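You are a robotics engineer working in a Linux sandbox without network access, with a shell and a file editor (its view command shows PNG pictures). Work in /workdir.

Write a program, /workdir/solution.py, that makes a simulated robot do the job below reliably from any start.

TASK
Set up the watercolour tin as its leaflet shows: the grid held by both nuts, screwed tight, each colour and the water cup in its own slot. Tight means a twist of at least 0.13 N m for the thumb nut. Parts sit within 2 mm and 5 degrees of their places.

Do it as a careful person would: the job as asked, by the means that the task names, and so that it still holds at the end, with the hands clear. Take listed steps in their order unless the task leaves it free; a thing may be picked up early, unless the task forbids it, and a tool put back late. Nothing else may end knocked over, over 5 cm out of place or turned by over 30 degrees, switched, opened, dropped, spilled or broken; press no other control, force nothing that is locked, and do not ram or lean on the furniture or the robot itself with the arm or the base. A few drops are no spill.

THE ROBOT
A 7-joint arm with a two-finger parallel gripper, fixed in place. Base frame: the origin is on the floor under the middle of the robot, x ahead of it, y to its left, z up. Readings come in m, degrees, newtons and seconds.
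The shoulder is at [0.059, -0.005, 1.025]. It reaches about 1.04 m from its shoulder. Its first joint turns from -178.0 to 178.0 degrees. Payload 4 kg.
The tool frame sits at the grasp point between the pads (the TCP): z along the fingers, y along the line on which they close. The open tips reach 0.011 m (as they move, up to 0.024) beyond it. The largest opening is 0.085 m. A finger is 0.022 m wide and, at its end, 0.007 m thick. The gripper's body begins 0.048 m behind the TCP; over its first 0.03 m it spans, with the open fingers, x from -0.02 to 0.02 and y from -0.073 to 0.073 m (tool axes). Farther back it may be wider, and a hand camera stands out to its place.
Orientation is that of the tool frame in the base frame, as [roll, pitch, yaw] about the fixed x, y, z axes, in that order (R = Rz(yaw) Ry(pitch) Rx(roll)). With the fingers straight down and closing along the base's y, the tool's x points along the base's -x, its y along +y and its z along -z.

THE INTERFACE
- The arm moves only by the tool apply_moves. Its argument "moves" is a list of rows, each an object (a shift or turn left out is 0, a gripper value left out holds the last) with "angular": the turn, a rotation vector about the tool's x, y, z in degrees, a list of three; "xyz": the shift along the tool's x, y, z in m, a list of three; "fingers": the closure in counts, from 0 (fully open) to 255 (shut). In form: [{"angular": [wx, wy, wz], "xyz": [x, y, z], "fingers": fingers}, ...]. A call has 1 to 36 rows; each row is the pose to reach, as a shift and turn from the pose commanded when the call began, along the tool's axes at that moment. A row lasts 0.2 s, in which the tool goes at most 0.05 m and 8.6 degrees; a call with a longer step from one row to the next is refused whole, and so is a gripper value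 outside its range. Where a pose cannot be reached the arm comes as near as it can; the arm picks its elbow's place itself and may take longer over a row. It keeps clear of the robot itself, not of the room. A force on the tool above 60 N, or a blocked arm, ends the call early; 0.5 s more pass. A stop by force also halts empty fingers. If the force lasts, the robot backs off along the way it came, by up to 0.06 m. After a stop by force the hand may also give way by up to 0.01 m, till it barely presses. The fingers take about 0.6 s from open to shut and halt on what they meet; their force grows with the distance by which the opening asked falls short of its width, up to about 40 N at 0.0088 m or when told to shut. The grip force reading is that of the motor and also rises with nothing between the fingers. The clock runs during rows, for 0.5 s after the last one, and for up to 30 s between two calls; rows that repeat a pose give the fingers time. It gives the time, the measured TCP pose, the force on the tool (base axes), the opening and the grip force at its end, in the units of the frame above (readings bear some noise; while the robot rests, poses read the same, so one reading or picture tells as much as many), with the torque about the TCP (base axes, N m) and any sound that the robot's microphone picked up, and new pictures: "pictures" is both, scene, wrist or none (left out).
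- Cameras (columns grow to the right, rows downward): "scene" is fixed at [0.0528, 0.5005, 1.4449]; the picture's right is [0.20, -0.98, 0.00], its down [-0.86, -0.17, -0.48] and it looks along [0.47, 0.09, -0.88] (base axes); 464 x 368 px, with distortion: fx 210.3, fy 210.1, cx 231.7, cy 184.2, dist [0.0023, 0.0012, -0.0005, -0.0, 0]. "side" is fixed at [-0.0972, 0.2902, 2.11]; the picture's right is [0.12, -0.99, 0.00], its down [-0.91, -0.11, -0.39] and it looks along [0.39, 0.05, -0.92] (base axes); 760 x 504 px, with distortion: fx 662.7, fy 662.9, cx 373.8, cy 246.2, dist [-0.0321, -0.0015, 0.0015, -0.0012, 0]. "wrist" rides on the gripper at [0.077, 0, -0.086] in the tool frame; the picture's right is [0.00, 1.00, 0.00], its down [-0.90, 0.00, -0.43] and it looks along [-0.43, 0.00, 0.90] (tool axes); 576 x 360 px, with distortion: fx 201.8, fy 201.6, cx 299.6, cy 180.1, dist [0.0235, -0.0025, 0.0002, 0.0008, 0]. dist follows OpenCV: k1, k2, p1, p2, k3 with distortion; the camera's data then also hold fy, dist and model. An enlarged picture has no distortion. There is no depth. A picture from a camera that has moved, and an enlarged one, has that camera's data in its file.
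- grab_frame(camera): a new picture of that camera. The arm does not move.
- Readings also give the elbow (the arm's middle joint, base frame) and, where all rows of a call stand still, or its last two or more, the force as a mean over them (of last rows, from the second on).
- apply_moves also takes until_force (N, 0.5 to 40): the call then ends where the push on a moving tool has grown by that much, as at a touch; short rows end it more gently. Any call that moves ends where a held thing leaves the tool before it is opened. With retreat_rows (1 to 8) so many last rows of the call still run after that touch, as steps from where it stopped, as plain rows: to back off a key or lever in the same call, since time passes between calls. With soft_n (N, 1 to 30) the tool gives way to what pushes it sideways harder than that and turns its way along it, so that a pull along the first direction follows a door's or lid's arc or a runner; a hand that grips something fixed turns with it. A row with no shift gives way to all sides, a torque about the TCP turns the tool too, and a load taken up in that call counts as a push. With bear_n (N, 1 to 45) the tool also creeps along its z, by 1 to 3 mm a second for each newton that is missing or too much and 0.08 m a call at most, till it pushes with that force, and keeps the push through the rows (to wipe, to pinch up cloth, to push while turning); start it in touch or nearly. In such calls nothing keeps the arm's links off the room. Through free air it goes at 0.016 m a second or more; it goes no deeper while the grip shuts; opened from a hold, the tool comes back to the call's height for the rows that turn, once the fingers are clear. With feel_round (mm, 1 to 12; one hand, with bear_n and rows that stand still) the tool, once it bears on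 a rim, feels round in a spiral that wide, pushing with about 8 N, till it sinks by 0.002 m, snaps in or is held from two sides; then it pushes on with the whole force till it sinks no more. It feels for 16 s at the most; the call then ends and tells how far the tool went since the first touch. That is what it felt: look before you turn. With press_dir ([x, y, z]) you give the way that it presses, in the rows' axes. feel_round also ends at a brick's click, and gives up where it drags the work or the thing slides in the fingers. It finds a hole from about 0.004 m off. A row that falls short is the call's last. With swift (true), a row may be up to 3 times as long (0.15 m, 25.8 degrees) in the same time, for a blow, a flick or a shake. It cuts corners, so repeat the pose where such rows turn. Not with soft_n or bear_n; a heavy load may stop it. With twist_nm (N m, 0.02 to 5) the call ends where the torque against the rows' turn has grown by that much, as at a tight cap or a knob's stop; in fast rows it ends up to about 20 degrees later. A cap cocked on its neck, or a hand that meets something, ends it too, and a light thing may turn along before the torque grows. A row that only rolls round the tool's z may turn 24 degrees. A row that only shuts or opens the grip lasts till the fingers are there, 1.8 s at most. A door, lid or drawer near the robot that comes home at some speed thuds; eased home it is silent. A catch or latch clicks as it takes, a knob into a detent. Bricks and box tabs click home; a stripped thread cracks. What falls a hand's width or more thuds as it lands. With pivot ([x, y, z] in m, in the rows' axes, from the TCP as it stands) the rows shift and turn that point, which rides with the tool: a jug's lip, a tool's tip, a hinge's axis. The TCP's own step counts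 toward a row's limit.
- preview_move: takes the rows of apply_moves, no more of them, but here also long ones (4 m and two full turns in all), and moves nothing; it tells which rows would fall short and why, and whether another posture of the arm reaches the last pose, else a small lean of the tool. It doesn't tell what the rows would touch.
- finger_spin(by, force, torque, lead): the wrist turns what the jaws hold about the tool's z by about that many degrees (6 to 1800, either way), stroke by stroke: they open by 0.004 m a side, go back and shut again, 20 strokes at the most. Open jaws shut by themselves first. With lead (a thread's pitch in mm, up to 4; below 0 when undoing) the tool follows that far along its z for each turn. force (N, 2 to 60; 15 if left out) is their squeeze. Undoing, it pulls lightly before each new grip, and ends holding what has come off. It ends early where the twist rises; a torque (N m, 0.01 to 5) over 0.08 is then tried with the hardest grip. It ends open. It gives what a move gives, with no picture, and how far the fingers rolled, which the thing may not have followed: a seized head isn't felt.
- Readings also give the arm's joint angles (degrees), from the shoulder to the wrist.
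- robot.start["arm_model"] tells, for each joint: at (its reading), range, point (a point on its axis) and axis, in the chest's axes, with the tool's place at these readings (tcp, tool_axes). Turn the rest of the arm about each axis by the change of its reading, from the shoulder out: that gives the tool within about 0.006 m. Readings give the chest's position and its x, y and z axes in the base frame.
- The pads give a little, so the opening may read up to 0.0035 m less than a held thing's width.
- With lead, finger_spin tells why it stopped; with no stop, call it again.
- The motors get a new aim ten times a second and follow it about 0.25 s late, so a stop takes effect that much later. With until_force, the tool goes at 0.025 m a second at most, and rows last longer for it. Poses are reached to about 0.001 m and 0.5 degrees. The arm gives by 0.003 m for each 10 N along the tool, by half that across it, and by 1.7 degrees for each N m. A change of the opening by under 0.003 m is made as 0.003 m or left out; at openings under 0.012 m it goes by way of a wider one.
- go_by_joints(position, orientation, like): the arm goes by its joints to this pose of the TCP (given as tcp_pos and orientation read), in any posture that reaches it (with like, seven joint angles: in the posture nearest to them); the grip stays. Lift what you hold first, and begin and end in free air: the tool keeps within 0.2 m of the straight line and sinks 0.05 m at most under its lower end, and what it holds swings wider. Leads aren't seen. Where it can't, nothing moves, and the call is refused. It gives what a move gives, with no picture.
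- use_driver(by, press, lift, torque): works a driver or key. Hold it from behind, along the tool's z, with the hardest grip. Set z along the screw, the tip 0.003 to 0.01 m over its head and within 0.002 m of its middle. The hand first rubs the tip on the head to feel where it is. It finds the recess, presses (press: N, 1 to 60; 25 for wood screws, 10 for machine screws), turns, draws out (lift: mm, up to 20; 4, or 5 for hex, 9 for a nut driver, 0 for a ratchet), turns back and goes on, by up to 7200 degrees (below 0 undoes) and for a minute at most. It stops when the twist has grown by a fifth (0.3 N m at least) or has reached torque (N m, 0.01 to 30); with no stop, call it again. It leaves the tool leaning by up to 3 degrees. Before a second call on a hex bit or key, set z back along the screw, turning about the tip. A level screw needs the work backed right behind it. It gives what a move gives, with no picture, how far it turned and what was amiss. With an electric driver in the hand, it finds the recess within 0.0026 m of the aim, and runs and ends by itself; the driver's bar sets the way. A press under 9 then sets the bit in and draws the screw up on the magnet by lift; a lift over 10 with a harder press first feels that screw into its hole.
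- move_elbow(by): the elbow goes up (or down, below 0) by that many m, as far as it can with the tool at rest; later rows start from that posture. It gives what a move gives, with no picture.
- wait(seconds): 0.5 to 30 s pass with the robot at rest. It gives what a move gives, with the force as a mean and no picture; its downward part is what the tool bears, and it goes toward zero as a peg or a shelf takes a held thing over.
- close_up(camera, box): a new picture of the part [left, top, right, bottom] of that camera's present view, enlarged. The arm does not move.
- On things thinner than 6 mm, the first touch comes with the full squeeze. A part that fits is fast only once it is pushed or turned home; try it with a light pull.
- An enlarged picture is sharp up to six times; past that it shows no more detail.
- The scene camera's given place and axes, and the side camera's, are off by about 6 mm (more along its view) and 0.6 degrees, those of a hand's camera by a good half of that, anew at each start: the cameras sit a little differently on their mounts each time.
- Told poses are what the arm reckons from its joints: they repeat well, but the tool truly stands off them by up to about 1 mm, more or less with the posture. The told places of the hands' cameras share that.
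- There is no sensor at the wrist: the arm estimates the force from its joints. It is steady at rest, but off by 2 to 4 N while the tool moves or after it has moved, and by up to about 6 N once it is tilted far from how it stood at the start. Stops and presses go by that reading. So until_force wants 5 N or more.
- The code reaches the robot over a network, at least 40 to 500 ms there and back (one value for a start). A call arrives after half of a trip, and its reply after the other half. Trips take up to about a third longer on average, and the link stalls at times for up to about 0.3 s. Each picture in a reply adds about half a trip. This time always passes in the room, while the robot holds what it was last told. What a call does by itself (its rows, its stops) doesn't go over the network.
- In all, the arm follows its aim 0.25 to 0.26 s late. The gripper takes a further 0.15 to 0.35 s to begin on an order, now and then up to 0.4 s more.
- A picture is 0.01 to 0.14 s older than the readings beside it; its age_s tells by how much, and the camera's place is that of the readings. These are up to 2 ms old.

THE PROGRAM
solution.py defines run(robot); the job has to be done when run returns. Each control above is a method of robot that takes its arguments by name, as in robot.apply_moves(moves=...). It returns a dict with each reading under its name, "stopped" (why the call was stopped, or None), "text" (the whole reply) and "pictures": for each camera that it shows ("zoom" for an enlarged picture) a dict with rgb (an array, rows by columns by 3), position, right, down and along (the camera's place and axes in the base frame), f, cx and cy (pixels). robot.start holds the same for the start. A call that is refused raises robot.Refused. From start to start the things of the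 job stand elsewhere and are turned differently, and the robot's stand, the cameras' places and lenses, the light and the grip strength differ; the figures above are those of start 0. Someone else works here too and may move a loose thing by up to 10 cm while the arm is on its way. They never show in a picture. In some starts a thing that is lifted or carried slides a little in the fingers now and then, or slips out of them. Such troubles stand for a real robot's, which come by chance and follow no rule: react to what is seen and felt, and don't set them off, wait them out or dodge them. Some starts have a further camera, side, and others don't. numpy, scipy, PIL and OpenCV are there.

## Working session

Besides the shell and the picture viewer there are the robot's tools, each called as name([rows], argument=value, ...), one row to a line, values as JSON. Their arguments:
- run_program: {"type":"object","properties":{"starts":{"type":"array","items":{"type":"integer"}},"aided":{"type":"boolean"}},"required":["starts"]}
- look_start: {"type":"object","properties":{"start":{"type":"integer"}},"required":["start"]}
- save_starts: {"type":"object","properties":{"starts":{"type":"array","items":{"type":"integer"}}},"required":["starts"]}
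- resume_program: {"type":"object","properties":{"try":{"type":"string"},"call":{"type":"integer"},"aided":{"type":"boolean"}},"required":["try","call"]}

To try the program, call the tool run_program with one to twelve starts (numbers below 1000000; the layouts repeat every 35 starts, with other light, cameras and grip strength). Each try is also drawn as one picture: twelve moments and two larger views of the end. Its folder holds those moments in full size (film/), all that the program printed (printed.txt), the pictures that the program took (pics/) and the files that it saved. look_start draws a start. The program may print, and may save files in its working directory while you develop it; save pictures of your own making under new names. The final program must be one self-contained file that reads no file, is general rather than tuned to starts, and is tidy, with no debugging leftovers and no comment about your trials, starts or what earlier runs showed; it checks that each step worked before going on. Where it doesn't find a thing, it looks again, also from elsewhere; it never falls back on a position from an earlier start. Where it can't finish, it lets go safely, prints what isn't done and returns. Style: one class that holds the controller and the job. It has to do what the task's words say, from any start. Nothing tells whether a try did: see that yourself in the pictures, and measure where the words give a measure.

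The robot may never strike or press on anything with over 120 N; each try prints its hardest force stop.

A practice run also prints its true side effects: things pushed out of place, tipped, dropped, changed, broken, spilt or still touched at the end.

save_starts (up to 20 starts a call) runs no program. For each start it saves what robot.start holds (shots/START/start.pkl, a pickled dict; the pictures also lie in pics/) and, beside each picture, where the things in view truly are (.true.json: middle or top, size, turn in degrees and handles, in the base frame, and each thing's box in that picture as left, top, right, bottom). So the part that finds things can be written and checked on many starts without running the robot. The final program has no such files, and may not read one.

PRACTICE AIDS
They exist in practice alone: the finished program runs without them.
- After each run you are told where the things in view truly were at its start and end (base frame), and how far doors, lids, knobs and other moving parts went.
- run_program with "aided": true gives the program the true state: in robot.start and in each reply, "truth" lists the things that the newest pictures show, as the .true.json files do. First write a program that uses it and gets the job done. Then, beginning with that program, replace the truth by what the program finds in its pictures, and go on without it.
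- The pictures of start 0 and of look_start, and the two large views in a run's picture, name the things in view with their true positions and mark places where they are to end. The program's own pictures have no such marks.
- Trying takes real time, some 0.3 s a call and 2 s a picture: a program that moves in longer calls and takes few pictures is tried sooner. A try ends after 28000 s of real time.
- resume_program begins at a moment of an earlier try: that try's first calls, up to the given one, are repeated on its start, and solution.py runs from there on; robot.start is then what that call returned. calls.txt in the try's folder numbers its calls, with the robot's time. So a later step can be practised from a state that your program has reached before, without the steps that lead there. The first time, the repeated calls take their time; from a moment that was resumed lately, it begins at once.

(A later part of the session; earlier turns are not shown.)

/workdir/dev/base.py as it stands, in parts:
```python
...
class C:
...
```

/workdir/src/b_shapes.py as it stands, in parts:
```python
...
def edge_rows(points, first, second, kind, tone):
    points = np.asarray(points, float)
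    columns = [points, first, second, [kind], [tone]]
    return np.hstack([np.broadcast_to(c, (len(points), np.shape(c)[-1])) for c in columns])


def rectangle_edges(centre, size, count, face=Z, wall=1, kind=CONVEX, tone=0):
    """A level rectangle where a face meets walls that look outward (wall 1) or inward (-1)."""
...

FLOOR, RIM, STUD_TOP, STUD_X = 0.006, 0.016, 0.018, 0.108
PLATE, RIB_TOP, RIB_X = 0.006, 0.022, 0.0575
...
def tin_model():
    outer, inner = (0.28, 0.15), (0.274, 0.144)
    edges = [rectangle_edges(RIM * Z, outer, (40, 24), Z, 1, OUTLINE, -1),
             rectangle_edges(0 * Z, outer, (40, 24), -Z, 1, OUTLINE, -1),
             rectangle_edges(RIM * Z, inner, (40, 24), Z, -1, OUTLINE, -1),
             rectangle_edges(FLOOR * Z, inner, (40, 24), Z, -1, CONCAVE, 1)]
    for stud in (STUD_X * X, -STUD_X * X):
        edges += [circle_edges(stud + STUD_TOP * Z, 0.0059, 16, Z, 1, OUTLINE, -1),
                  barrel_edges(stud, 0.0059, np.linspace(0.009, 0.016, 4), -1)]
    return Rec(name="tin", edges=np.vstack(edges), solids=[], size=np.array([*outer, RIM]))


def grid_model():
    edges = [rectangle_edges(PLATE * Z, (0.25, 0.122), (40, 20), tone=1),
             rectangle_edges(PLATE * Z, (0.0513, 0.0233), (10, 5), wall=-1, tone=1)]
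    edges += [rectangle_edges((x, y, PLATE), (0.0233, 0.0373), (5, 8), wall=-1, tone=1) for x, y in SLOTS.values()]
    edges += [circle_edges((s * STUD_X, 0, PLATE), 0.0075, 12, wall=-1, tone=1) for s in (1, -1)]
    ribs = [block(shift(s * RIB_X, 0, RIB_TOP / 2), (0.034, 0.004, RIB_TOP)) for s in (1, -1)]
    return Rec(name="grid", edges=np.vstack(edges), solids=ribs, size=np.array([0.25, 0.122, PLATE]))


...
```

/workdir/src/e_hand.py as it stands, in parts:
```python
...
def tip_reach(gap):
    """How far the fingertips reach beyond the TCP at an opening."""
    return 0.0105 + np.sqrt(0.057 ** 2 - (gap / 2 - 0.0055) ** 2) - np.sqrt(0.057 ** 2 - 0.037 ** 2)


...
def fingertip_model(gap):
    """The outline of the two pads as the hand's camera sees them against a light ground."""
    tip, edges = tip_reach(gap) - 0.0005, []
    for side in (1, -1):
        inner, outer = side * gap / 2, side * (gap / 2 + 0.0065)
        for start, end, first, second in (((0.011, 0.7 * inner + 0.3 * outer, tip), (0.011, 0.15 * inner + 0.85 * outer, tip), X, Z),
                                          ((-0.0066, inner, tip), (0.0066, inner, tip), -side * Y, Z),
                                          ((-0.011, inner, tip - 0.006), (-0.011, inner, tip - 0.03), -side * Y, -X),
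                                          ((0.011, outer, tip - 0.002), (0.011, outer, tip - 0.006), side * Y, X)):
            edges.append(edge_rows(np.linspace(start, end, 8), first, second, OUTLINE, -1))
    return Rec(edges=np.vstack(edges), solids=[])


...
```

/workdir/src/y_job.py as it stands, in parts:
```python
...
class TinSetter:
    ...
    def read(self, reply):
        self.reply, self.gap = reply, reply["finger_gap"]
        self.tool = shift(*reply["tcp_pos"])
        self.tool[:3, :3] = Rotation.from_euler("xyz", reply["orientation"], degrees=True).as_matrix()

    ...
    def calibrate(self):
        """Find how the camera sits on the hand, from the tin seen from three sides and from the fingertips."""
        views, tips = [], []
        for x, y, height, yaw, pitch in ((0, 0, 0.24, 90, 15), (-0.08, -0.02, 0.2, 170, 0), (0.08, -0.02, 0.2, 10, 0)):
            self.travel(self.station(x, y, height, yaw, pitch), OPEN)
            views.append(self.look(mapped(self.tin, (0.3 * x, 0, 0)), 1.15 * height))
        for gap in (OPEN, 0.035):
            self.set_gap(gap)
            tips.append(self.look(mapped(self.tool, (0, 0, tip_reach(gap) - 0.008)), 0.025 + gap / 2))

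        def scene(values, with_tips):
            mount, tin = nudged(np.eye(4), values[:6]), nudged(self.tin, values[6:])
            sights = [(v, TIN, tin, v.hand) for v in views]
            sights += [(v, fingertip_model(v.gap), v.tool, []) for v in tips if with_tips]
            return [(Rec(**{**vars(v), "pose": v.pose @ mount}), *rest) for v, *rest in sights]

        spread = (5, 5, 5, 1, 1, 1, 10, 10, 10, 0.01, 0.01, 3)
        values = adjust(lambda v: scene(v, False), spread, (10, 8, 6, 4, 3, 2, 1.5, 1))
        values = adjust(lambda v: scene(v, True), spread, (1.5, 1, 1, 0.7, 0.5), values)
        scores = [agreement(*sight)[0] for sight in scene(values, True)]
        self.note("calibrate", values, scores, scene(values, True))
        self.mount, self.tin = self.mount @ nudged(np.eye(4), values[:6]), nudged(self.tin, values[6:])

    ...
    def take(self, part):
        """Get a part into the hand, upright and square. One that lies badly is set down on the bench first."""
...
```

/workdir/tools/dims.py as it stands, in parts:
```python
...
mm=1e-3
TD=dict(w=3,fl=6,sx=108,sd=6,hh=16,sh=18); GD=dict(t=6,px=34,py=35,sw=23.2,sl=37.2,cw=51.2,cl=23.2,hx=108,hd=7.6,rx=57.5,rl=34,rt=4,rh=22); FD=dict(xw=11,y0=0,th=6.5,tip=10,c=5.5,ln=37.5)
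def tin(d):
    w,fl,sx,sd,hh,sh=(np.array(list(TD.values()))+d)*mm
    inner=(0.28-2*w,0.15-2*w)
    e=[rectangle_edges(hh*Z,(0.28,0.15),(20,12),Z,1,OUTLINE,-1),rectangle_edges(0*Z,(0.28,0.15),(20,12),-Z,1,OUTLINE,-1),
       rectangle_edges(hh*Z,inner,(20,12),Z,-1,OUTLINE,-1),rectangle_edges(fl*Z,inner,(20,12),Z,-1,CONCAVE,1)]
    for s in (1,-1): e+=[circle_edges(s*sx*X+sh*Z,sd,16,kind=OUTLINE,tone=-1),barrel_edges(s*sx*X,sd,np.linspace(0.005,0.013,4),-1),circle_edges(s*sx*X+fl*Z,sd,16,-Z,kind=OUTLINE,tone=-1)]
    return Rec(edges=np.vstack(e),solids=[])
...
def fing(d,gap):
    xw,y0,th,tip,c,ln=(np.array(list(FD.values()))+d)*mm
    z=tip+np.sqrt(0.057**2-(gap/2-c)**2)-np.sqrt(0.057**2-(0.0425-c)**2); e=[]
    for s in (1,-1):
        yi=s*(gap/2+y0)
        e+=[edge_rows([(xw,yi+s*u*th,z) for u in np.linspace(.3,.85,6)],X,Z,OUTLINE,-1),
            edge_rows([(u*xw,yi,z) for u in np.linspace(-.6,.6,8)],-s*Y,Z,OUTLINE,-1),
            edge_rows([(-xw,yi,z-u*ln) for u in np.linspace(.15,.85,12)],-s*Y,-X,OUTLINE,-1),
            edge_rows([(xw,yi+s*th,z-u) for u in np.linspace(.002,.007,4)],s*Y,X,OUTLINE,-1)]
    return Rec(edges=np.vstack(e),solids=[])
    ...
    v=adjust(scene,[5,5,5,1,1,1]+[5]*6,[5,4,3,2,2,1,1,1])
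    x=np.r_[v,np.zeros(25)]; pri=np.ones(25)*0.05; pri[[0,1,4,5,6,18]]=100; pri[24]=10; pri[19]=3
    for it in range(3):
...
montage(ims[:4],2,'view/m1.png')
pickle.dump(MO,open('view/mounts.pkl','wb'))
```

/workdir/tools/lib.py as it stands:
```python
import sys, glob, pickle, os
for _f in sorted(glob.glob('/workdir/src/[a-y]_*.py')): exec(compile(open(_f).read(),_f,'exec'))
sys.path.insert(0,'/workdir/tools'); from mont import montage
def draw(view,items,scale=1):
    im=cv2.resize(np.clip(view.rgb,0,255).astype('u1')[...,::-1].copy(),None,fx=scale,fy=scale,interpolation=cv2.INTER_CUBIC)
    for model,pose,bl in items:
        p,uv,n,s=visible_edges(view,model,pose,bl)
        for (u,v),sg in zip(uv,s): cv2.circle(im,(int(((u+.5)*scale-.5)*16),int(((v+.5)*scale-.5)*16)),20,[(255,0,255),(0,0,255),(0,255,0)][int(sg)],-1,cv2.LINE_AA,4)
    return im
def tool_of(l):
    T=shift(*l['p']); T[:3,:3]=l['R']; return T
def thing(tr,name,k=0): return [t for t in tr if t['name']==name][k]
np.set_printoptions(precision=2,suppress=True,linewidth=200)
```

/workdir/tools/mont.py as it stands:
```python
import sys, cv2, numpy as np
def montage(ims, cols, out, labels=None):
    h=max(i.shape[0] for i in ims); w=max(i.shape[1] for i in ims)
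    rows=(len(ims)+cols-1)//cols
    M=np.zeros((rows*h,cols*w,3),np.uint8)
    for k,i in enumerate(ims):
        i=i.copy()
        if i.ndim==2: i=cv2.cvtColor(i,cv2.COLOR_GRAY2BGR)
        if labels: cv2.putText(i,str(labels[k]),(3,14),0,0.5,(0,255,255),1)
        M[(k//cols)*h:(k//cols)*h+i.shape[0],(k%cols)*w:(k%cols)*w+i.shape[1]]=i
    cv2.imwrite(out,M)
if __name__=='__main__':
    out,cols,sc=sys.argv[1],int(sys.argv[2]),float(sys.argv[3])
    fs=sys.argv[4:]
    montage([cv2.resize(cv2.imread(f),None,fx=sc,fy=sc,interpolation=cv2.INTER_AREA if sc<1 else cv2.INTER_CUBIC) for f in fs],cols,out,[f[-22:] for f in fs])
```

View /workdir/runs/011_start0/film.png

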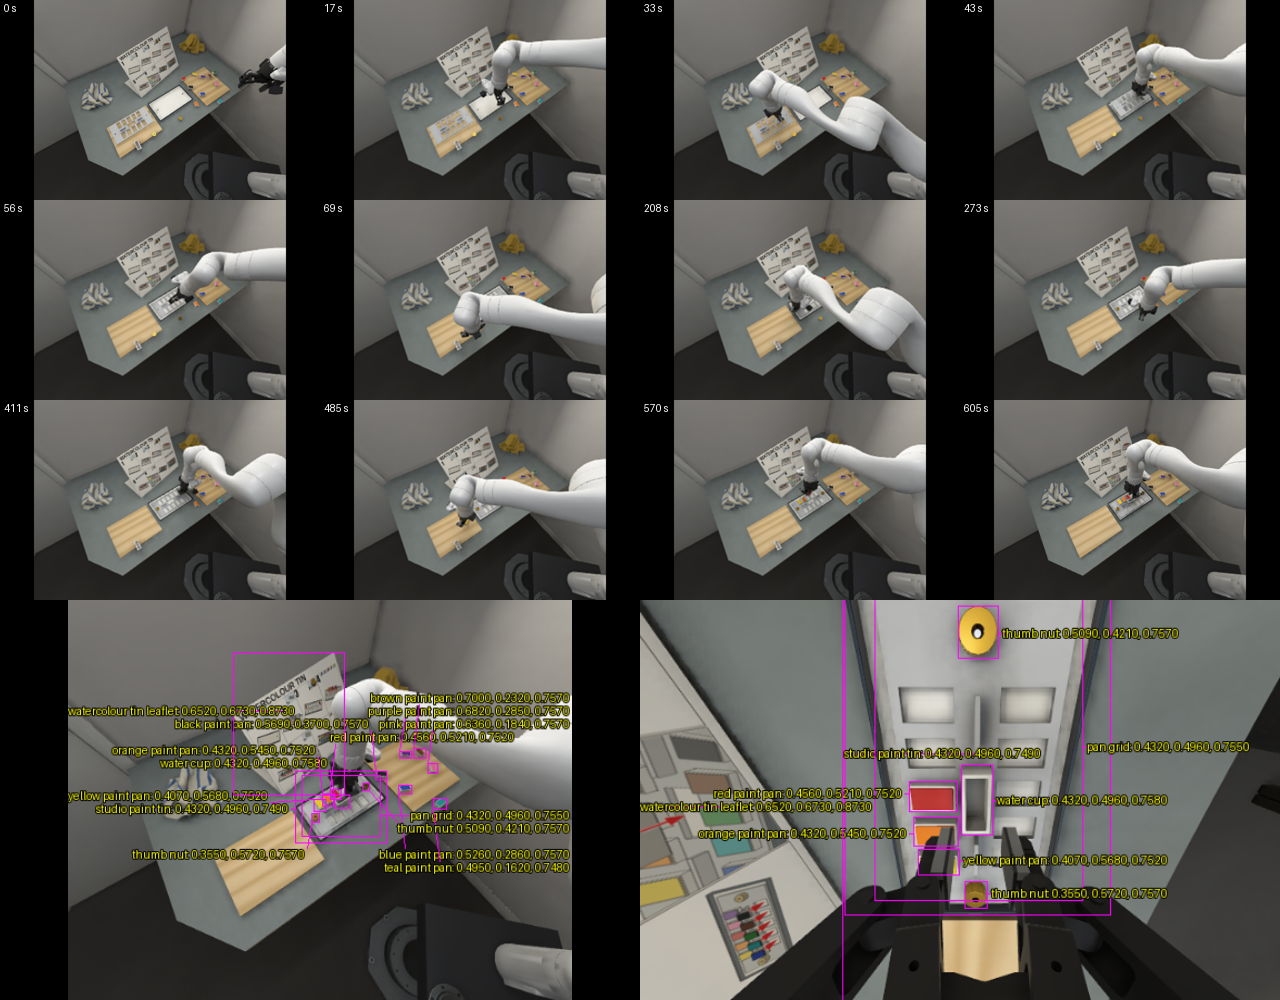

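```bash
cd /workdir/runs/011_start0; ls | grep -v '^v0'; sed -n '14,45p' moves.txt | cut -c1-330; python3 ../../tools/mont.py ../../view/m1.png 3 0.8 v000*.jpg v003*.jpg v004*.jpg v007*.jpg v008*.jpg v010*.jpg v011*.jpg v019*.jpg v024*.jpg
```

```text
calls.txt
film
film.png
log.txt
moves.txt
pics
printed.txt
solution.py
20 apply_moves 14 [297.25   4.13  12.03]  {} | t 41.9 [0.4708, 0.4565, 0.82] [-179.9, -0.3, -43.6] F [0.9, 0.4, -1.3] T [-0.14, 0.05, -0.09] gap 0.004 36.8 q [ 52  53  10  65  -8  62 -86]  []
21 apply_moves 3 [-0.16 -0.74 18.96]  {} | t 43.2 [0.4712, 0.4578, 0.8016] [180.0, 0.3, -43.6] F [0.9, -0.6, -0.9] T [0.15, 0.16, -0.02] gap 0.004 36.7 q [ 52  55   9  66  -9  60 -86]  []
23 apply_moves 3 [0.26 1.29 8.42]  {} | t 44.8 [0.4709, 0.4565, 0.7929] [-180.0, 0.0, -43.6] F [-0.2, -1.5, -0.6] T [0.28, -0.06, 0.1] gap 0.004 36.3 q [ 52  55   9  66  -9  59 -86]  []
25 apply_moves 2 [-0.26  0.19  1.98]  {'until_force': 6} | t 46.3 [0.4699, 0.4574, 0.7913] [180.0, -0.2, -44.0] F [1.3, -0.4, 0.3] T [0.22, 0.17, 0.06] gap 0.004 36.8 q [ 53  55  10  66  -9  59 -86]  []
26 apply_moves 9 [ 1.03  0.15 17.39]  {'until_force': 6} | t 48.8 [0.4712, 0.4562, 0.7764] [-179.9, -0.1, -44.0] F [-0.4, -0.6, 3.6] T [0.22, -0.15, 0.0] gap 0.004 36.6 q [ 52  56   9  67  -9  57 -86]  []
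27 apply_moves 3 [0. 0. 0.] 208 {} | t 50.9 [0.4713, 0.4561, 0.7764] [180.0, -0.1, -44.0] F [0.4, -1.6, 1.4] T [0.41, 0.05, 0.0] gap 0.016 0.1 q [ 52  56   9  67  -9  57 -86]  []
28 apply_moves 5 [  0.   0. -55.]  {} | t 52.5 [0.4709, 0.4557, 0.8291] [-179.9, -0.1, -44.0] F [-0.1, 0.4, -1.1] T [0.05, 0.05, 0.0] gap 0.016 0.0 q [ 52  52  10  65  -9  63 -87]  []
29 apply_moves 16 [-58.26  51.24 -46.9 ] 0 {} | t 56.5 [0.3931, 0.4594, 0.8756] [179.8, -15.1, 46.7] F [0.3, -0.8, -0.7] T [0.1, 0.02, 0.18] gap 0.0852 0.0 q [ 48  36 -11  93  15  38 -20]  []
31 apply_moves 9 [ -77.38 -216.25   24.17] 148 {} | t 60.3 [0.1885, 0.5578, 0.8315] [-179.9, 0.3, 44.9] F [0.2, -0.7, 0.6] T [0.1, -0.17, 0.03] gap 0.0356 0.1 q [ 71  48 -11  75  10  58 -39]  []
33 apply_moves 4 [-0.28 -0.65 26.72] 148 {} | t 63.0 [0.1881, 0.5581, 0.8052] [179.4, -0.7, 40.5] F [0.5, -0.9, 2.7] T [0.25, 0.05, 0.16] gap 0.0356 0.0 q [ 73  50  -9  77  10  54 -44]  []
34 apply_moves 8 [-0.35 -0.1  30.41]  {'until_force': 8} | t 65.3 [0.1882, 0.5576, 0.7741] [179.4, -0.7, 40.5] F [-1.5, -0.1, 1.8] T [0.08, -0.33, 0.03] gap 0.0356 0.0 q [ 73  52  -9  78  10  50 -44]  []
35 apply_moves 3 [0. 0. 0.] 208 {} | t 67.2 [0.1882, 0.5576, 0.7746] [179.4, -0.7, 40.5] F [-1.6, -0.3, 1.8] T [0.1, -0.3, 0.0] gap 0.022 21.3 q [ 73  52  -9  78  10  50 -44]  []
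36 apply_moves 5 [  0.61   0.52 -49.99]  {} | t 68.9 [0.1884, 0.558, 0.8246] [179.0, -0.6, 40.5] F [0.2, -0.3, 0.2] T [0.12, 0.13, -0.05] gap 0.022 21.3 q [ 73  48  -9  76  10  57 -44]  []
37 apply_moves 7 [133.03  96.73  -4.91]  {} | t 71.0 [0.3521, 0.57, 0.8329] [179.9, 0.0, 46.0] F [-0.1, -0.5, 0.6] T [0.13, 0.04, 0.05] gap 0.022 21.6 q [ 58  57 -11  56  10  68 -22]  []
38 apply_moves 4 [ 0.73 -0.56 38.31]  {} | t 72.5 [0.3521, 0.571, 0.7941] [179.9, 0.0, 46.5] F [0.2, -1.5, 0.5] T [0.15, 0.02, -0.01] gap 0.022 21.0 q [ 58  59 -11  57  10  64 -22]  []
40 apply_moves 3 [0.2  0.42 9.29]  {} | t 74.2 [0.3527, 0.5712, 0.786] [179.0, -1.3, 46.4] F [0.7, 0.0, 0.6] T [0.06, 0.2, -0.01] gap 0.022 21.4 q [ 59  59 -10  59  11  61 -23]  []
41 apply_moves 6 [-0.61 -0.05 11.18]  {'until_force': 6} | t 75.8 [0.3515, 0.5707, 0.7812] [178.9, -1.3, 46.5] F [-1.5, -2.6, 0.9] T [0.22, 0.25, 0.08] gap 0.0204 16.3 q [ 59  60 -10  60  11  61 -23] stopped in row 5: the force on the tool changed by as much as was asked; the commanded pose now lies on the row's line, as far alo
42 finger_spin    {'by': 1800, 'force': 15, 'torque': 0.2, 'lead': 1.0} | t 137.2 [0.3553, 0.5722, 0.7786] [-178.9, 0.4, -114.1] F [0.8, -0.7, 1.6] T [0.11, 0.08, -0.02] gap 0.0316 0.1 q [  75   62   28   59  -26   64 -163]  ['fingers rolled: 880.0', 'strokes: 6']
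43 finger_spin    {'by': 1800, 'force': 15, 'torque': 0.2, 'lead': 1.0} | t 207.8 [0.355, 0.5721, 0.7759] [-179.3, 0.4, -115.0] F [0.9, -2.0, 1.9] T [0.25, 0.26, -0.12] gap 0.0316 0.0 q [  75   62   29   59  -27   64 -163]  ['fingers rolled: 900.0', 'strokes: 6']
44 finger_spin    {'by': 1800, 'force': 15, 'torque': 0.2, 'lead': 1.0} | t 257.7 [0.3542, 0.5718, 0.7745] [179.2, -0.8, 72.1] F [1.3, 0.1, 0.1] T [0.03, 0.15, -0.08] gap 0.0316 0.1 q [ 58  61 -12  59  13  61   2] the twist at the wrist rose to the torque asked for ['fingers rolled: 412.0', 'strokes: 5', 'stopped: the twist at t
45 apply_moves 3 [0. 0. 0.] 131 {} | t 259.4 [0.3547, 0.5716, 0.7745] [179.1, -0.7, 72.1] F [2.6, 0.2, 0.1] T [-0.14, 0.07, -0.09] gap 0.0412 0.1 q [ 58  61 -12  59  13  61   2]  []
46 apply_moves 5 [  0.   0. -55.]  {} | t 261.1 [0.3525, 0.5714, 0.8301] [179.2, -0.8, 72.1] F [1.2, -0.8, 0.7] T [0.28, 0.17, 0.01] gap 0.0416 0.1 q [ 58  57 -13  57  13  67   2]  []
48 apply_moves 7 [-157.65   17.71    5.77] 148 {} | t 264.3 [0.3215, 0.4157, 0.8224] [179.8, -0.1, 75.0] F [0.7, -0.8, 1.1] T [0.21, 0.19, -0.06] gap 0.0356 0.0 q [ 48  40 -15  95  14  47   6]  []
50 apply_moves 4 [-0.   -1.   25.53] 148 {} | t 266.9 [0.3202, 0.4164, 0.7965] [-179.7, 0.2, 78.1] F [0.6, 0.9, 0.3] T [-0.08, 0.06, 0.2] gap 0.0356 0.2 q [ 48  43 -15  95  15  44   8]  []
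51 apply_moves 8 [-0.17  0.57 29.63]  {'until_force': 8} | t 269.3 [0.3209, 0.4158, 0.7672] [-179.9, -0.3, 78.0] F [0.4, -0.5, 0.3] T [0.12, 0.03, 0.15] gap 0.0356 0.0 q [ 49  46 -14  97  16  39   7]  []
52 apply_moves 3 [0. 0. 0.] 208 {} | t 271.0 [0.3209, 0.4157, 0.7672] [-179.8, -0.1, 78.0] F [0.3, 0.2, -0.2] T [0.05, 0.05, 0.13] gap 0.0204 17.4 q [ 49  46 -14  97  16  39   7]  []
53 apply_moves 5 [  0.09  -0.17 -50.  ]  {} | t 272.7 [0.3209, 0.416, 0.8168] [-179.8, -0.1, 78.0] F [0.6, -1.1, -0.1] T [0.17, 0.09, 0.14] gap 0.0204 16.7 q [ 48  41 -16  95  14  46   8]  []
54 apply_moves 8 [ 44.47 183.01 -17.33]  {} | t 275.0 [0.5091, 0.4211, 0.8336] [-179.8, 0.0, 46.4] F [-0.9, -1.2, 0.1] T [0.22, -0.04, -0.03] gap 0.0204 16.9 q [39 53 -8 63  7 64 -1]  []
55 apply_moves 4 [ 0.3   0.   38.04]  {} | t 276.5 [0.5094, 0.4208, 0.7957] [179.8, 0.2, 46.5] F [1.4, 0.4, 1.9] T [-0.02, 0.32, -0.02] gap 0.0204 16.8 q [40 56 -8 65  8 60 -1]  []
57 apply_moves 3 [-0.71  0.07  8.94]  {} | t 278.1 [0.5092, 0.4208, 0.787] [179.9, -0.4, 45.4] F [0.5, -1.2, 0.1] T [0.19, 0.2, -0.08] gap 0.0204 16.9 q [40 56 -7 66  7 58 -2]  []
58 apply_moves 6 [-0.67  0.24 10.23]  {'until_force': 6} | t 280.0 [0.5086, 0.4205, 0.7831] [179.9, -0.4, 45.9] F [0.0, -1.3, 1.0] T [0.32, 0.08, 0.0] gap 0.0204 17.0 q [40 56 -8 67  8 57 -2] stopped in row 6: the force on the tool changed by as much as was asked; the commanded pose now lies on the row's line, as far along as th
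59 finger_spin    {'by': 1800, 'force': 15, 'torque': 0.2, 'lead': 1.0} | t 341.3 [0.5087, 0.4211, 0.78] [-179.6, 0.2, -144.2] F [0.1, -1.6, 1.3] T [0.24, 0.09, 0.03] gap 0.0316 0.1 q [  60   60   36   67  -34   63 -167]  ['fingers rolled: 910.0', 'strokes: 6']
```

View /workdir/view/m1.png

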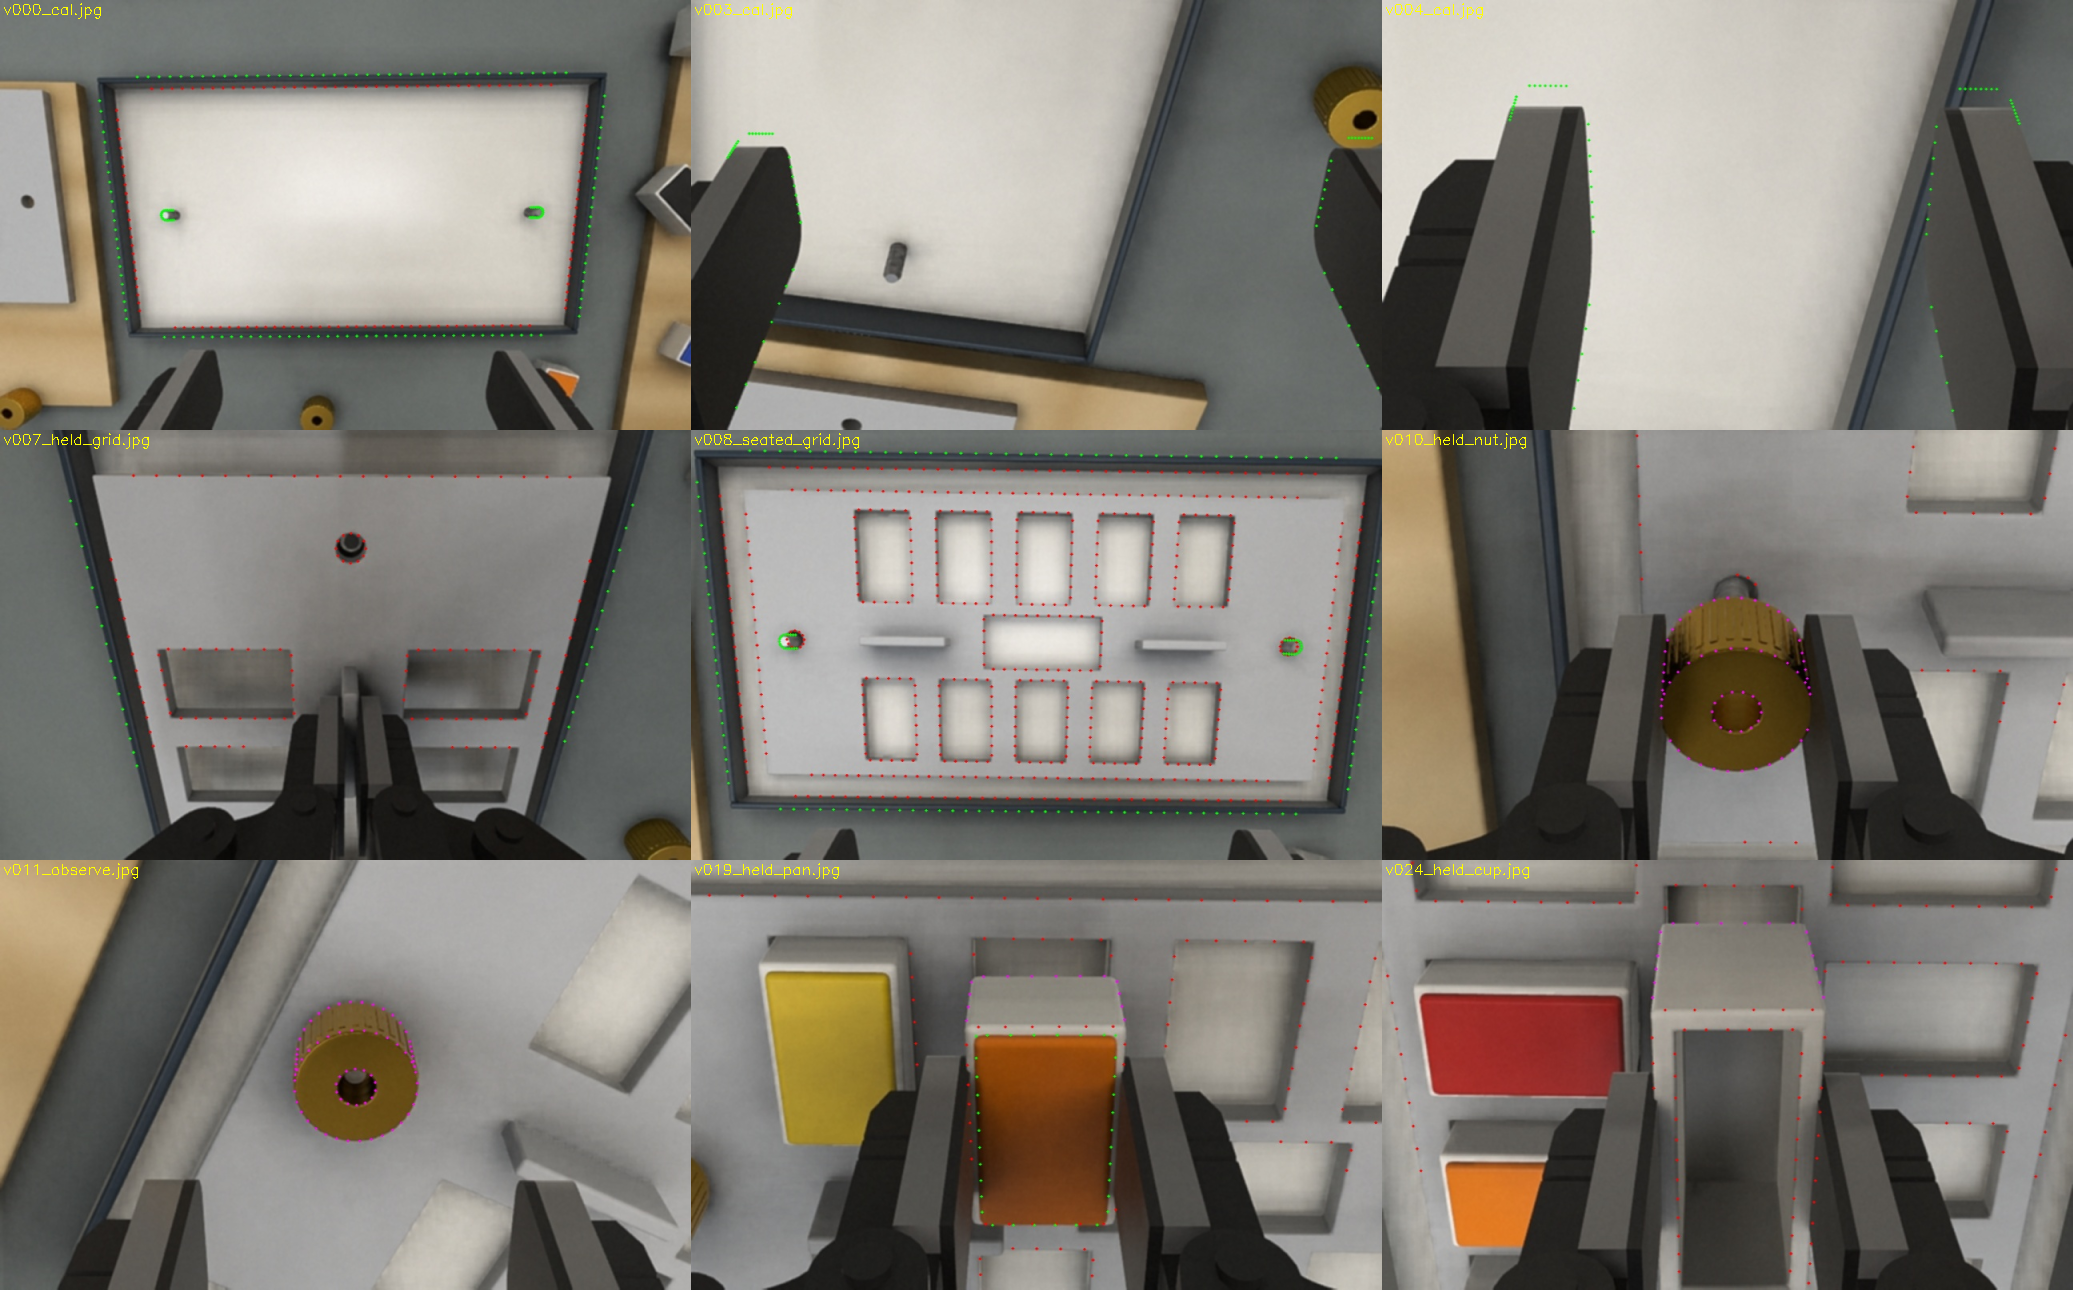

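```bash
cd /workdir; python3 - <<'EOF'
s=open('tools/dims.py').read()
s=s.replace("TD=dict(w=3,fl=6,sx=108,sd=6,hh=16,sh=18)","TD=dict(w=3,fl=0,sx=108,sd=6,hh=14,sh=16)")
s=s.replace("rectangle_edges(0*Z,(0.28,0.15),(20,12),-Z","rectangle_edges(fl*Z,(0.28,0.15),(20,12),-Z").replace("rectangle_edges(fl*Z,inner","rectangle_edges(0.004*Z,inner").replace("s*sx*X+fl*Z","s*sx*X+0.004*Z").replace("np.linspace(0.005,0.013,4)","np.linspace(0.007,0.013,4)")
s=s.replace("FD=dict(xw=11,y0=0,th=6.5,tip=10,c=5.5,ln=37.5)","FD=dict(xw=11,y0=0,th=6.5,tip=10.5,c=5.5,ln=1.2)")
s=s.replace("edge_rows([(xw,yi+s*u*th,z) for u in np.linspace(.3,.85,6)]","edge_rows([(xw-ln,yi+s*u*th,z-ln) for u in np.linspace(.3,.85,6)]").replace("z-u*ln) for u in np.linspace(.15,.85,12)","z-u*0.0375) for u in np.linspace(.15,.85,12)").replace("np.linspace(.002,.007,4)","np.linspace(.004,.008,4)").replace("np.linspace(-.6,.6,8)","np.linspace(-.5,.5,8)")
s=s.replace("pri[24]=10; pri[19]=3","pri[[0,1,4,5]]=0.05; pri[19]=3; pri[22]=0.3")
s=s.replace("pickle.dump(MO,open('view/mounts.pkl','wb'))","pickle.dump(MO,open('view/mounts2.pkl','wb'))")
open('tools/dims3.py','w').write(s)
EOF
python3 tools/dims3.py
```

```text
start16 mount [-2.32  0.87 -1.32  0.1   0.33  0.11] tin [-0.03  1.72  0.08] grid [-0.48  0.53 -0.29] med res 0.19
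start20 mount [-4.15  0.33 -1.14  0.17  0.02  0.35] tin [-0.19  1.01  0.23] grid [0.42 0.79 0.02] med res 0.222
start22 mount [-0.14  4.1  -2.11  0.18 -0.37 -0.  ] tin [-0.82 -0.92 -0.13] grid [-0.76  0.15 -0.07] med res 0.178
start29 mount [-0.04 -1.24 -5.88  0.14  0.52  0.1 ] tin [ 0.27 -0.44 -0.22] grid [ 1.66 -1.54  0.12] med res 0.132
_start4 mount [ 1.73 -1.79 -3.43  0.19  0.3  -0.01] tin [ 0.   -0.58 -0.22] grid [-0.06 -0.82 -0.06] med res 0.134
_start8 mount [ 0.07  3.21 -0.18  0.23  0.38  0.2 ] tin [1.23 0.52 0.  ] grid [ 1.19  1.47 -0.29] med res 0.167
_start0 mount [-2.92 -0.74  2.83 -0.19  0.08 -0.19] tin [-0.33  0.44  0.23] grid [-0.3   0.88  0.05] med res 0.158
w [3.06 2.76 2.91 2.87 2.95 2.75 2.72]
fl [-0.1  -0.37  1.92 -0.07  0.65 -1.16 -0.  ]
sx [108.06 108.19 108.07 108.4  108.11 108.2  108.72]
sd [5.91 5.76 5.86 5.92 5.73 5.89 5.94]
hh [13.93 14.78 14.04 14.32 14.33 14.79 15.02]
sh [15.79 16.36 16.06 15.67 16.11 16.25 16.29]
t [6. 6. 6. 6. 6. 6. 6.]
px [34.03 34.02 33.99 34.01 34.01 34.03 34.07]
py [34.98 34.96 34.98 34.97 34.97 34.99 35.07]
sw [23.31 23.28 23.   22.8  23.34 23.21 23.28]
sl [37.18 37.16 36.83 36.71 37.18 37.13 37.24]
cw [51.38 51.52 51.2  51.03 51.39 51.41 51.44]
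cl [23.3  23.37 23.04 22.81 23.32 23.22 23.25]
hx [108.1  108.09 107.91 108.07 108.   108.07 108.28]
hd [7.07 7.03 6.32 6.51 6.91 6.72 7.58]
rx [57.47 57.2  57.39 57.19 57.13 57.45 57.41]
rl [34.14 33.62 33.57 33.43 33.46 33.81 34.  ]
rt [3.29 3.46 3.72 3.37 3.23 3.38 3.49]
rh [22. 22. 22. 22. 22. 22. 22.]
xw [10.75 11.12 10.94 10.99 10.88 11.1  11.  ]
y0 [ 0.07  0.16  0.12 -0.13  0.05  0.08  0.  ]
th [6.75 6.4  6.46 6.38 6.6  6.47 6.5 ]
tip [10.96 10.75 11.24 10.16 10.85 11.36 10.5 ]
c [4.71 6.03 5.5  5.66 5.13 6.05 5.5 ]
ln [1.19 1.53 1.47 1.57 1.37 1.49 1.2 ]
```

View /workdir/view/m1.png

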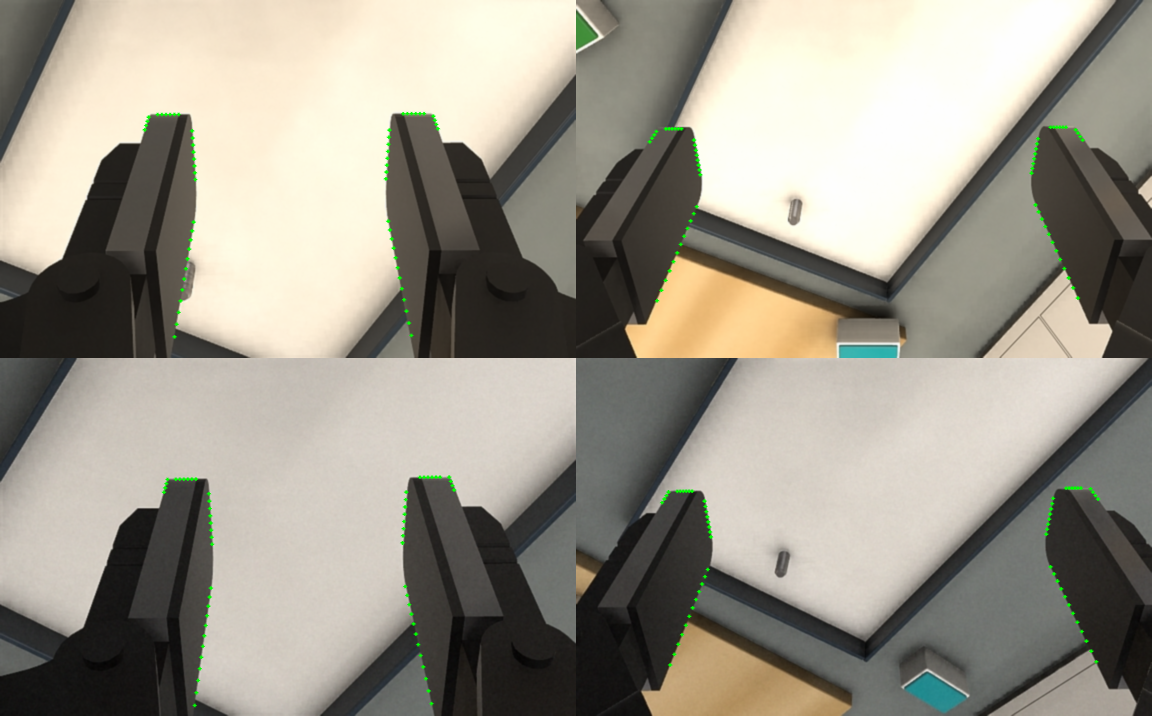

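```bash
cd /workdir; python3 - <<'EOF'
s=open('src/b_shapes.py').read()
s=s.replace("0.006, 0.016, 0.018, 0.108","0.004, 0.0142, 0.016, 0.108").replace("np.linspace(0.009, 0.016, 4)","np.linspace(0.007, 0.014, 4)").replace("(0.274, 0.144)","(0.2742, 0.1442)")
s=s.replace("(0.0233, 0.0373)","(0.0232, 0.0372)").replace("(0.0513, 0.0233)","(0.0512, 0.0232)").replace("0.0075, 12","0.007, 12")
open('src/b_shapes.py','w').write(s)
s=open('src/e_hand.py').read()
s=s.replace("return 0.0105 + np.sqrt","return 0.011 + np.sqrt").replace("tip_reach(gap) - 0.0005, []","tip_reach(gap), []")
s=s.replace("((0.011, 0.7 * inner + 0.3 * outer, tip), (0.011, 0.15 * inner + 0.85 * outer, tip), X, Z)","((0.0095, 0.7 * inner + 0.3 * outer, tip - 0.0015), (0.0095, 0.15 * inner + 0.85 * outer, tip - 0.0015), X, Z)")
s=s.replace("(-0.0066, inner, tip), (0.0066, inner, tip)","(-0.0055, inner, tip), (0.0055, inner, tip)").replace("tip - 0.002), (0.011, outer, tip - 0.006)","tip - 0.004), (0.011, outer, tip - 0.008)")
open('src/e_hand.py','w').write(s)
s=open('src/y_job.py').read()
s=s.replace("((0, 0, 0.24, 90, 15), (-0.08, -0.02, 0.2, 170, 0), (0.08, -0.02, 0.2, 10, 0))","((-0.08, -0.02, 0.2, 170, 0), (0.08, -0.02, 0.2, 10, 0), (0, 0.02, 0.22, 90, 30))")
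open('src/y_job.py','w').write(s)
EOF
cp view/mounts2.pkl view/mounts.pkl; sed -n '40,48p' runs/011_start0/calls.txt | cut -c1-200
cat > dev/e5.py <<'EOF'
def run(robot):
    c=C(robot)
    def show(r):
        c.take(r); print([l for l in r['text'].split('\n') if l.split(':')[0] in('fingers rolled','strokes','stopped') or 'sound' in l or 'hear' in l or 'crack' in l], r['time_s'], r['tcp_pos'], r['wrist_torque'])
        tr=robot.grab_frame(camera='side')['truth']
        print([(t['name'][:6],t['centre'],t['yaw']) for t in tr if t['name'] in('studio paint tin','thumb nut')])
    tr=robot.grab_frame(camera='side')['truth']; print([t for t in tr if t['name'] in('studio paint tin','thumb nut')])
    for tq in (0.2,0.25,0.3,0.4,0.55,0.8):
        print(tq); show(robot.finger_spin(by=90,force=30,torque=tq,lead=1.0))
EOF
cat dev/base.py dev/e5.py > solution.py
```

```text
40 74.2 s apply_moves
41 75.8 s apply_moves
42 137.2 s finger_spin
43 207.8 s finger_spin
44 257.7 s finger_spin
45 259.4 s apply_moves
46 261.1 s apply_moves
47 261.3 s close_up
48 264.3 s apply_moves
```

resume_program(try="011_start0", call=44, aided=true)

```text
start 0: the program ran to its end; ended at 330 s after 13 calls; force stops 0; side effects: none; picture: runs/012_start0/film.png
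truly, at the start (base frame, m): studio paint tin middle [0.43, 0.496, 0.749], turned -44.0 degrees; pan grid middle [0.223, 0.709, 0.76], turned -45.0 degrees; water cup middle [0.111, 0.634, 0.763], turned 41.0 degrees; yellow paint pan middle [0.697, 0.349, 0.757], turned 175.0 degrees; orange paint pan middle [0.442, 0.323, 0.748], turned -59.0 degrees; red paint pan middle [0.636, 0.429, 0.757], turned 42.0 degrees; pink paint pan middle [0.636, 0.184, 0.757], turned 102.0 degrees; purple paint pan middle [0.682, 0.285, 0.757], turned 7.0 degrees; blue paint pan middle [0.526, 0.286, 0.757], turned -156.0 degrees; teal paint pan middle [0.495, 0.162, 0.748], turned -130.0 degrees; green paint pan middle [0.752, 0.194, 0.753], turned -142.0 degrees; brown paint pan middle [0.7, 0.232, 0.757], turned -53.0 degrees; black paint pan middle [0.569, 0.37, 0.757], turned -176.0 degrees; thumb nut middle [0.189, 0.558, 0.756], turned 82.0 degrees; thumb nut middle [0.321, 0.416, 0.747], turned -171.0 degrees; pan board middle [0.624, 0.262, 0.744], turned -45.0 degrees
truly, at the end (base frame, m): studio paint tin middle [0.432, 0.496, 0.749], turned -45.0 degrees; pan grid middle [0.432, 0.495, 0.755], turned -45.0 degrees; water cup middle [0.111, 0.634, 0.763], turned 41.0 degrees; yellow paint pan middle [0.697, 0.349, 0.757], turned 175.0 degrees; orange paint pan middle [0.442, 0.323, 0.748], turned -59.0 degrees; red paint pan middle [0.636, 0.429, 0.757], turned 42.0 degrees; pink paint pan middle [0.636, 0.184, 0.757], turned 102.0 degrees; purple paint pan middle [0.682, 0.285, 0.757], turned 7.0 degrees; blue paint pan middle [0.526, 0.286, 0.757], turned -156.0 degrees; teal paint pan middle [0.495, 0.162, 0.748], turned -130.0 degrees; green paint pan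 middle [0.752, 0.194, 0.753], turned -142.0 degrees; brown paint pan middle [0.7, 0.232, 0.757], turned -53.0 degrees; black paint pan middle [0.569, 0.37, 0.757], turned -176.0 degrees; thumb nut middle [0.355, 0.572, 0.757], turned 35.0 degrees; thumb nut middle [0.321, 0.416, 0.747], turned -171.0 degrees; grid board middle [0.199, 0.686, 0.744], turned -45.0 degrees
[{'name': 'studio paint tin', 'centre': [0.432, 0.496, 0.749], 'size': [0.28, 0.15, 0.018], 'yaw': -44.0, 'tilt': 0, 'foot_top_z': [0.74, 0.758]}, {'name': 'thumb nut', 'centre': [0.355, 0.572, 0.757], 'size': [0.022, 0.022, 0.014], 'yaw': 49.0, 'tilt': 0, 'foot_top_z': [0.75, 0.764]}, {'name': 'thumb nut', 'centre': [0.321, 0.416, 0.747], 'size': [0.022, 0.022, 0.014], 'yaw': -171.0, 'tilt': 0, 'foot_top_z': [0.74, 0.754]}]
0.2
['fingers rolled: 2.0', 'strokes: 2', 'stopped: the twist at the wrist rose to the torque asked for'] 269.9 [0.3545, 0.5719, 0.7747] [0.05, 0.05, 0.13]
[('studio', [0.432, 0.496, 0.749], -44.0), ('thumb ', [0.355, 0.572, 0.757], 47.0), ('thumb ', [0.321, 0.416, 0.747], -171.0)]
0.25
['fingers rolled: 1.0', 'strokes: 2', 'stopped: the twist at the wrist rose to the torque asked for'] 281.9 [0.3546, 0.5718, 0.7748] [0.46, 0.02, 0.0]
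[('studio', [0.432, 0.496, 0.749], -44.0), ('thumb ', [0.355, 0.572, 0.757], 41.0), ('thumb ', [0.321, 0.416, 0.747], -171.0)]
0.3
['fingers rolled: 2.0', 'strokes: 2', 'stopped: the twist at the wrist rose to the torque asked for'] 293.8 [0.3546, 0.5717, 0.7748] [0.14, 0.04, 0.01]
[('studio', [0.432, 0.496, 0.749], -44.0), ('thumb ', [0.355, 0.572, 0.757], 37.0), ('thumb ', [0.321, 0.416, 0.747], -171.0)]
0.4
['fingers rolled: 2.0', 'strokes: 2', 'stopped: the twist at the wrist rose to the torque asked for'] 305.8 [0.3544, 0.5714, 0.7748] [0.4, 0.18, 0.04]
[('studio', [0.432, 0.496, 0.749], -44.0), ('thumb ', [0.355, 0.572, 0.757], 36.0), ('thumb ', [0.321, 0.416, 0.747], -171.0)]
0.55
['fingers rolled: 90.0', 'strokes: 2'] 313.8 [0.3543, 0.5717, 0.7746] [0.25, -0.12, -0.03]
[('studio', [0.432, 0.496, 0.749], -44.0), ('thumb ', [0.355, 0.572, 0.757], 35.0), ('thumb ', [0.321, 0.416, 0.747], -171.0)]
0.8
['fingers rolled: 90.0', 'strokes: 2'] 329.2 [0.3551, 0.5707, 0.7747] [0.1, 0.11, 0.05]
[('studio', [0.432, 0.496, 0.749], -45.0), ('thumb ', [0.355, 0.572, 0.757], 35.0), ('thumb ', [0.321, 0.416, 0.747], -171.0)]
```

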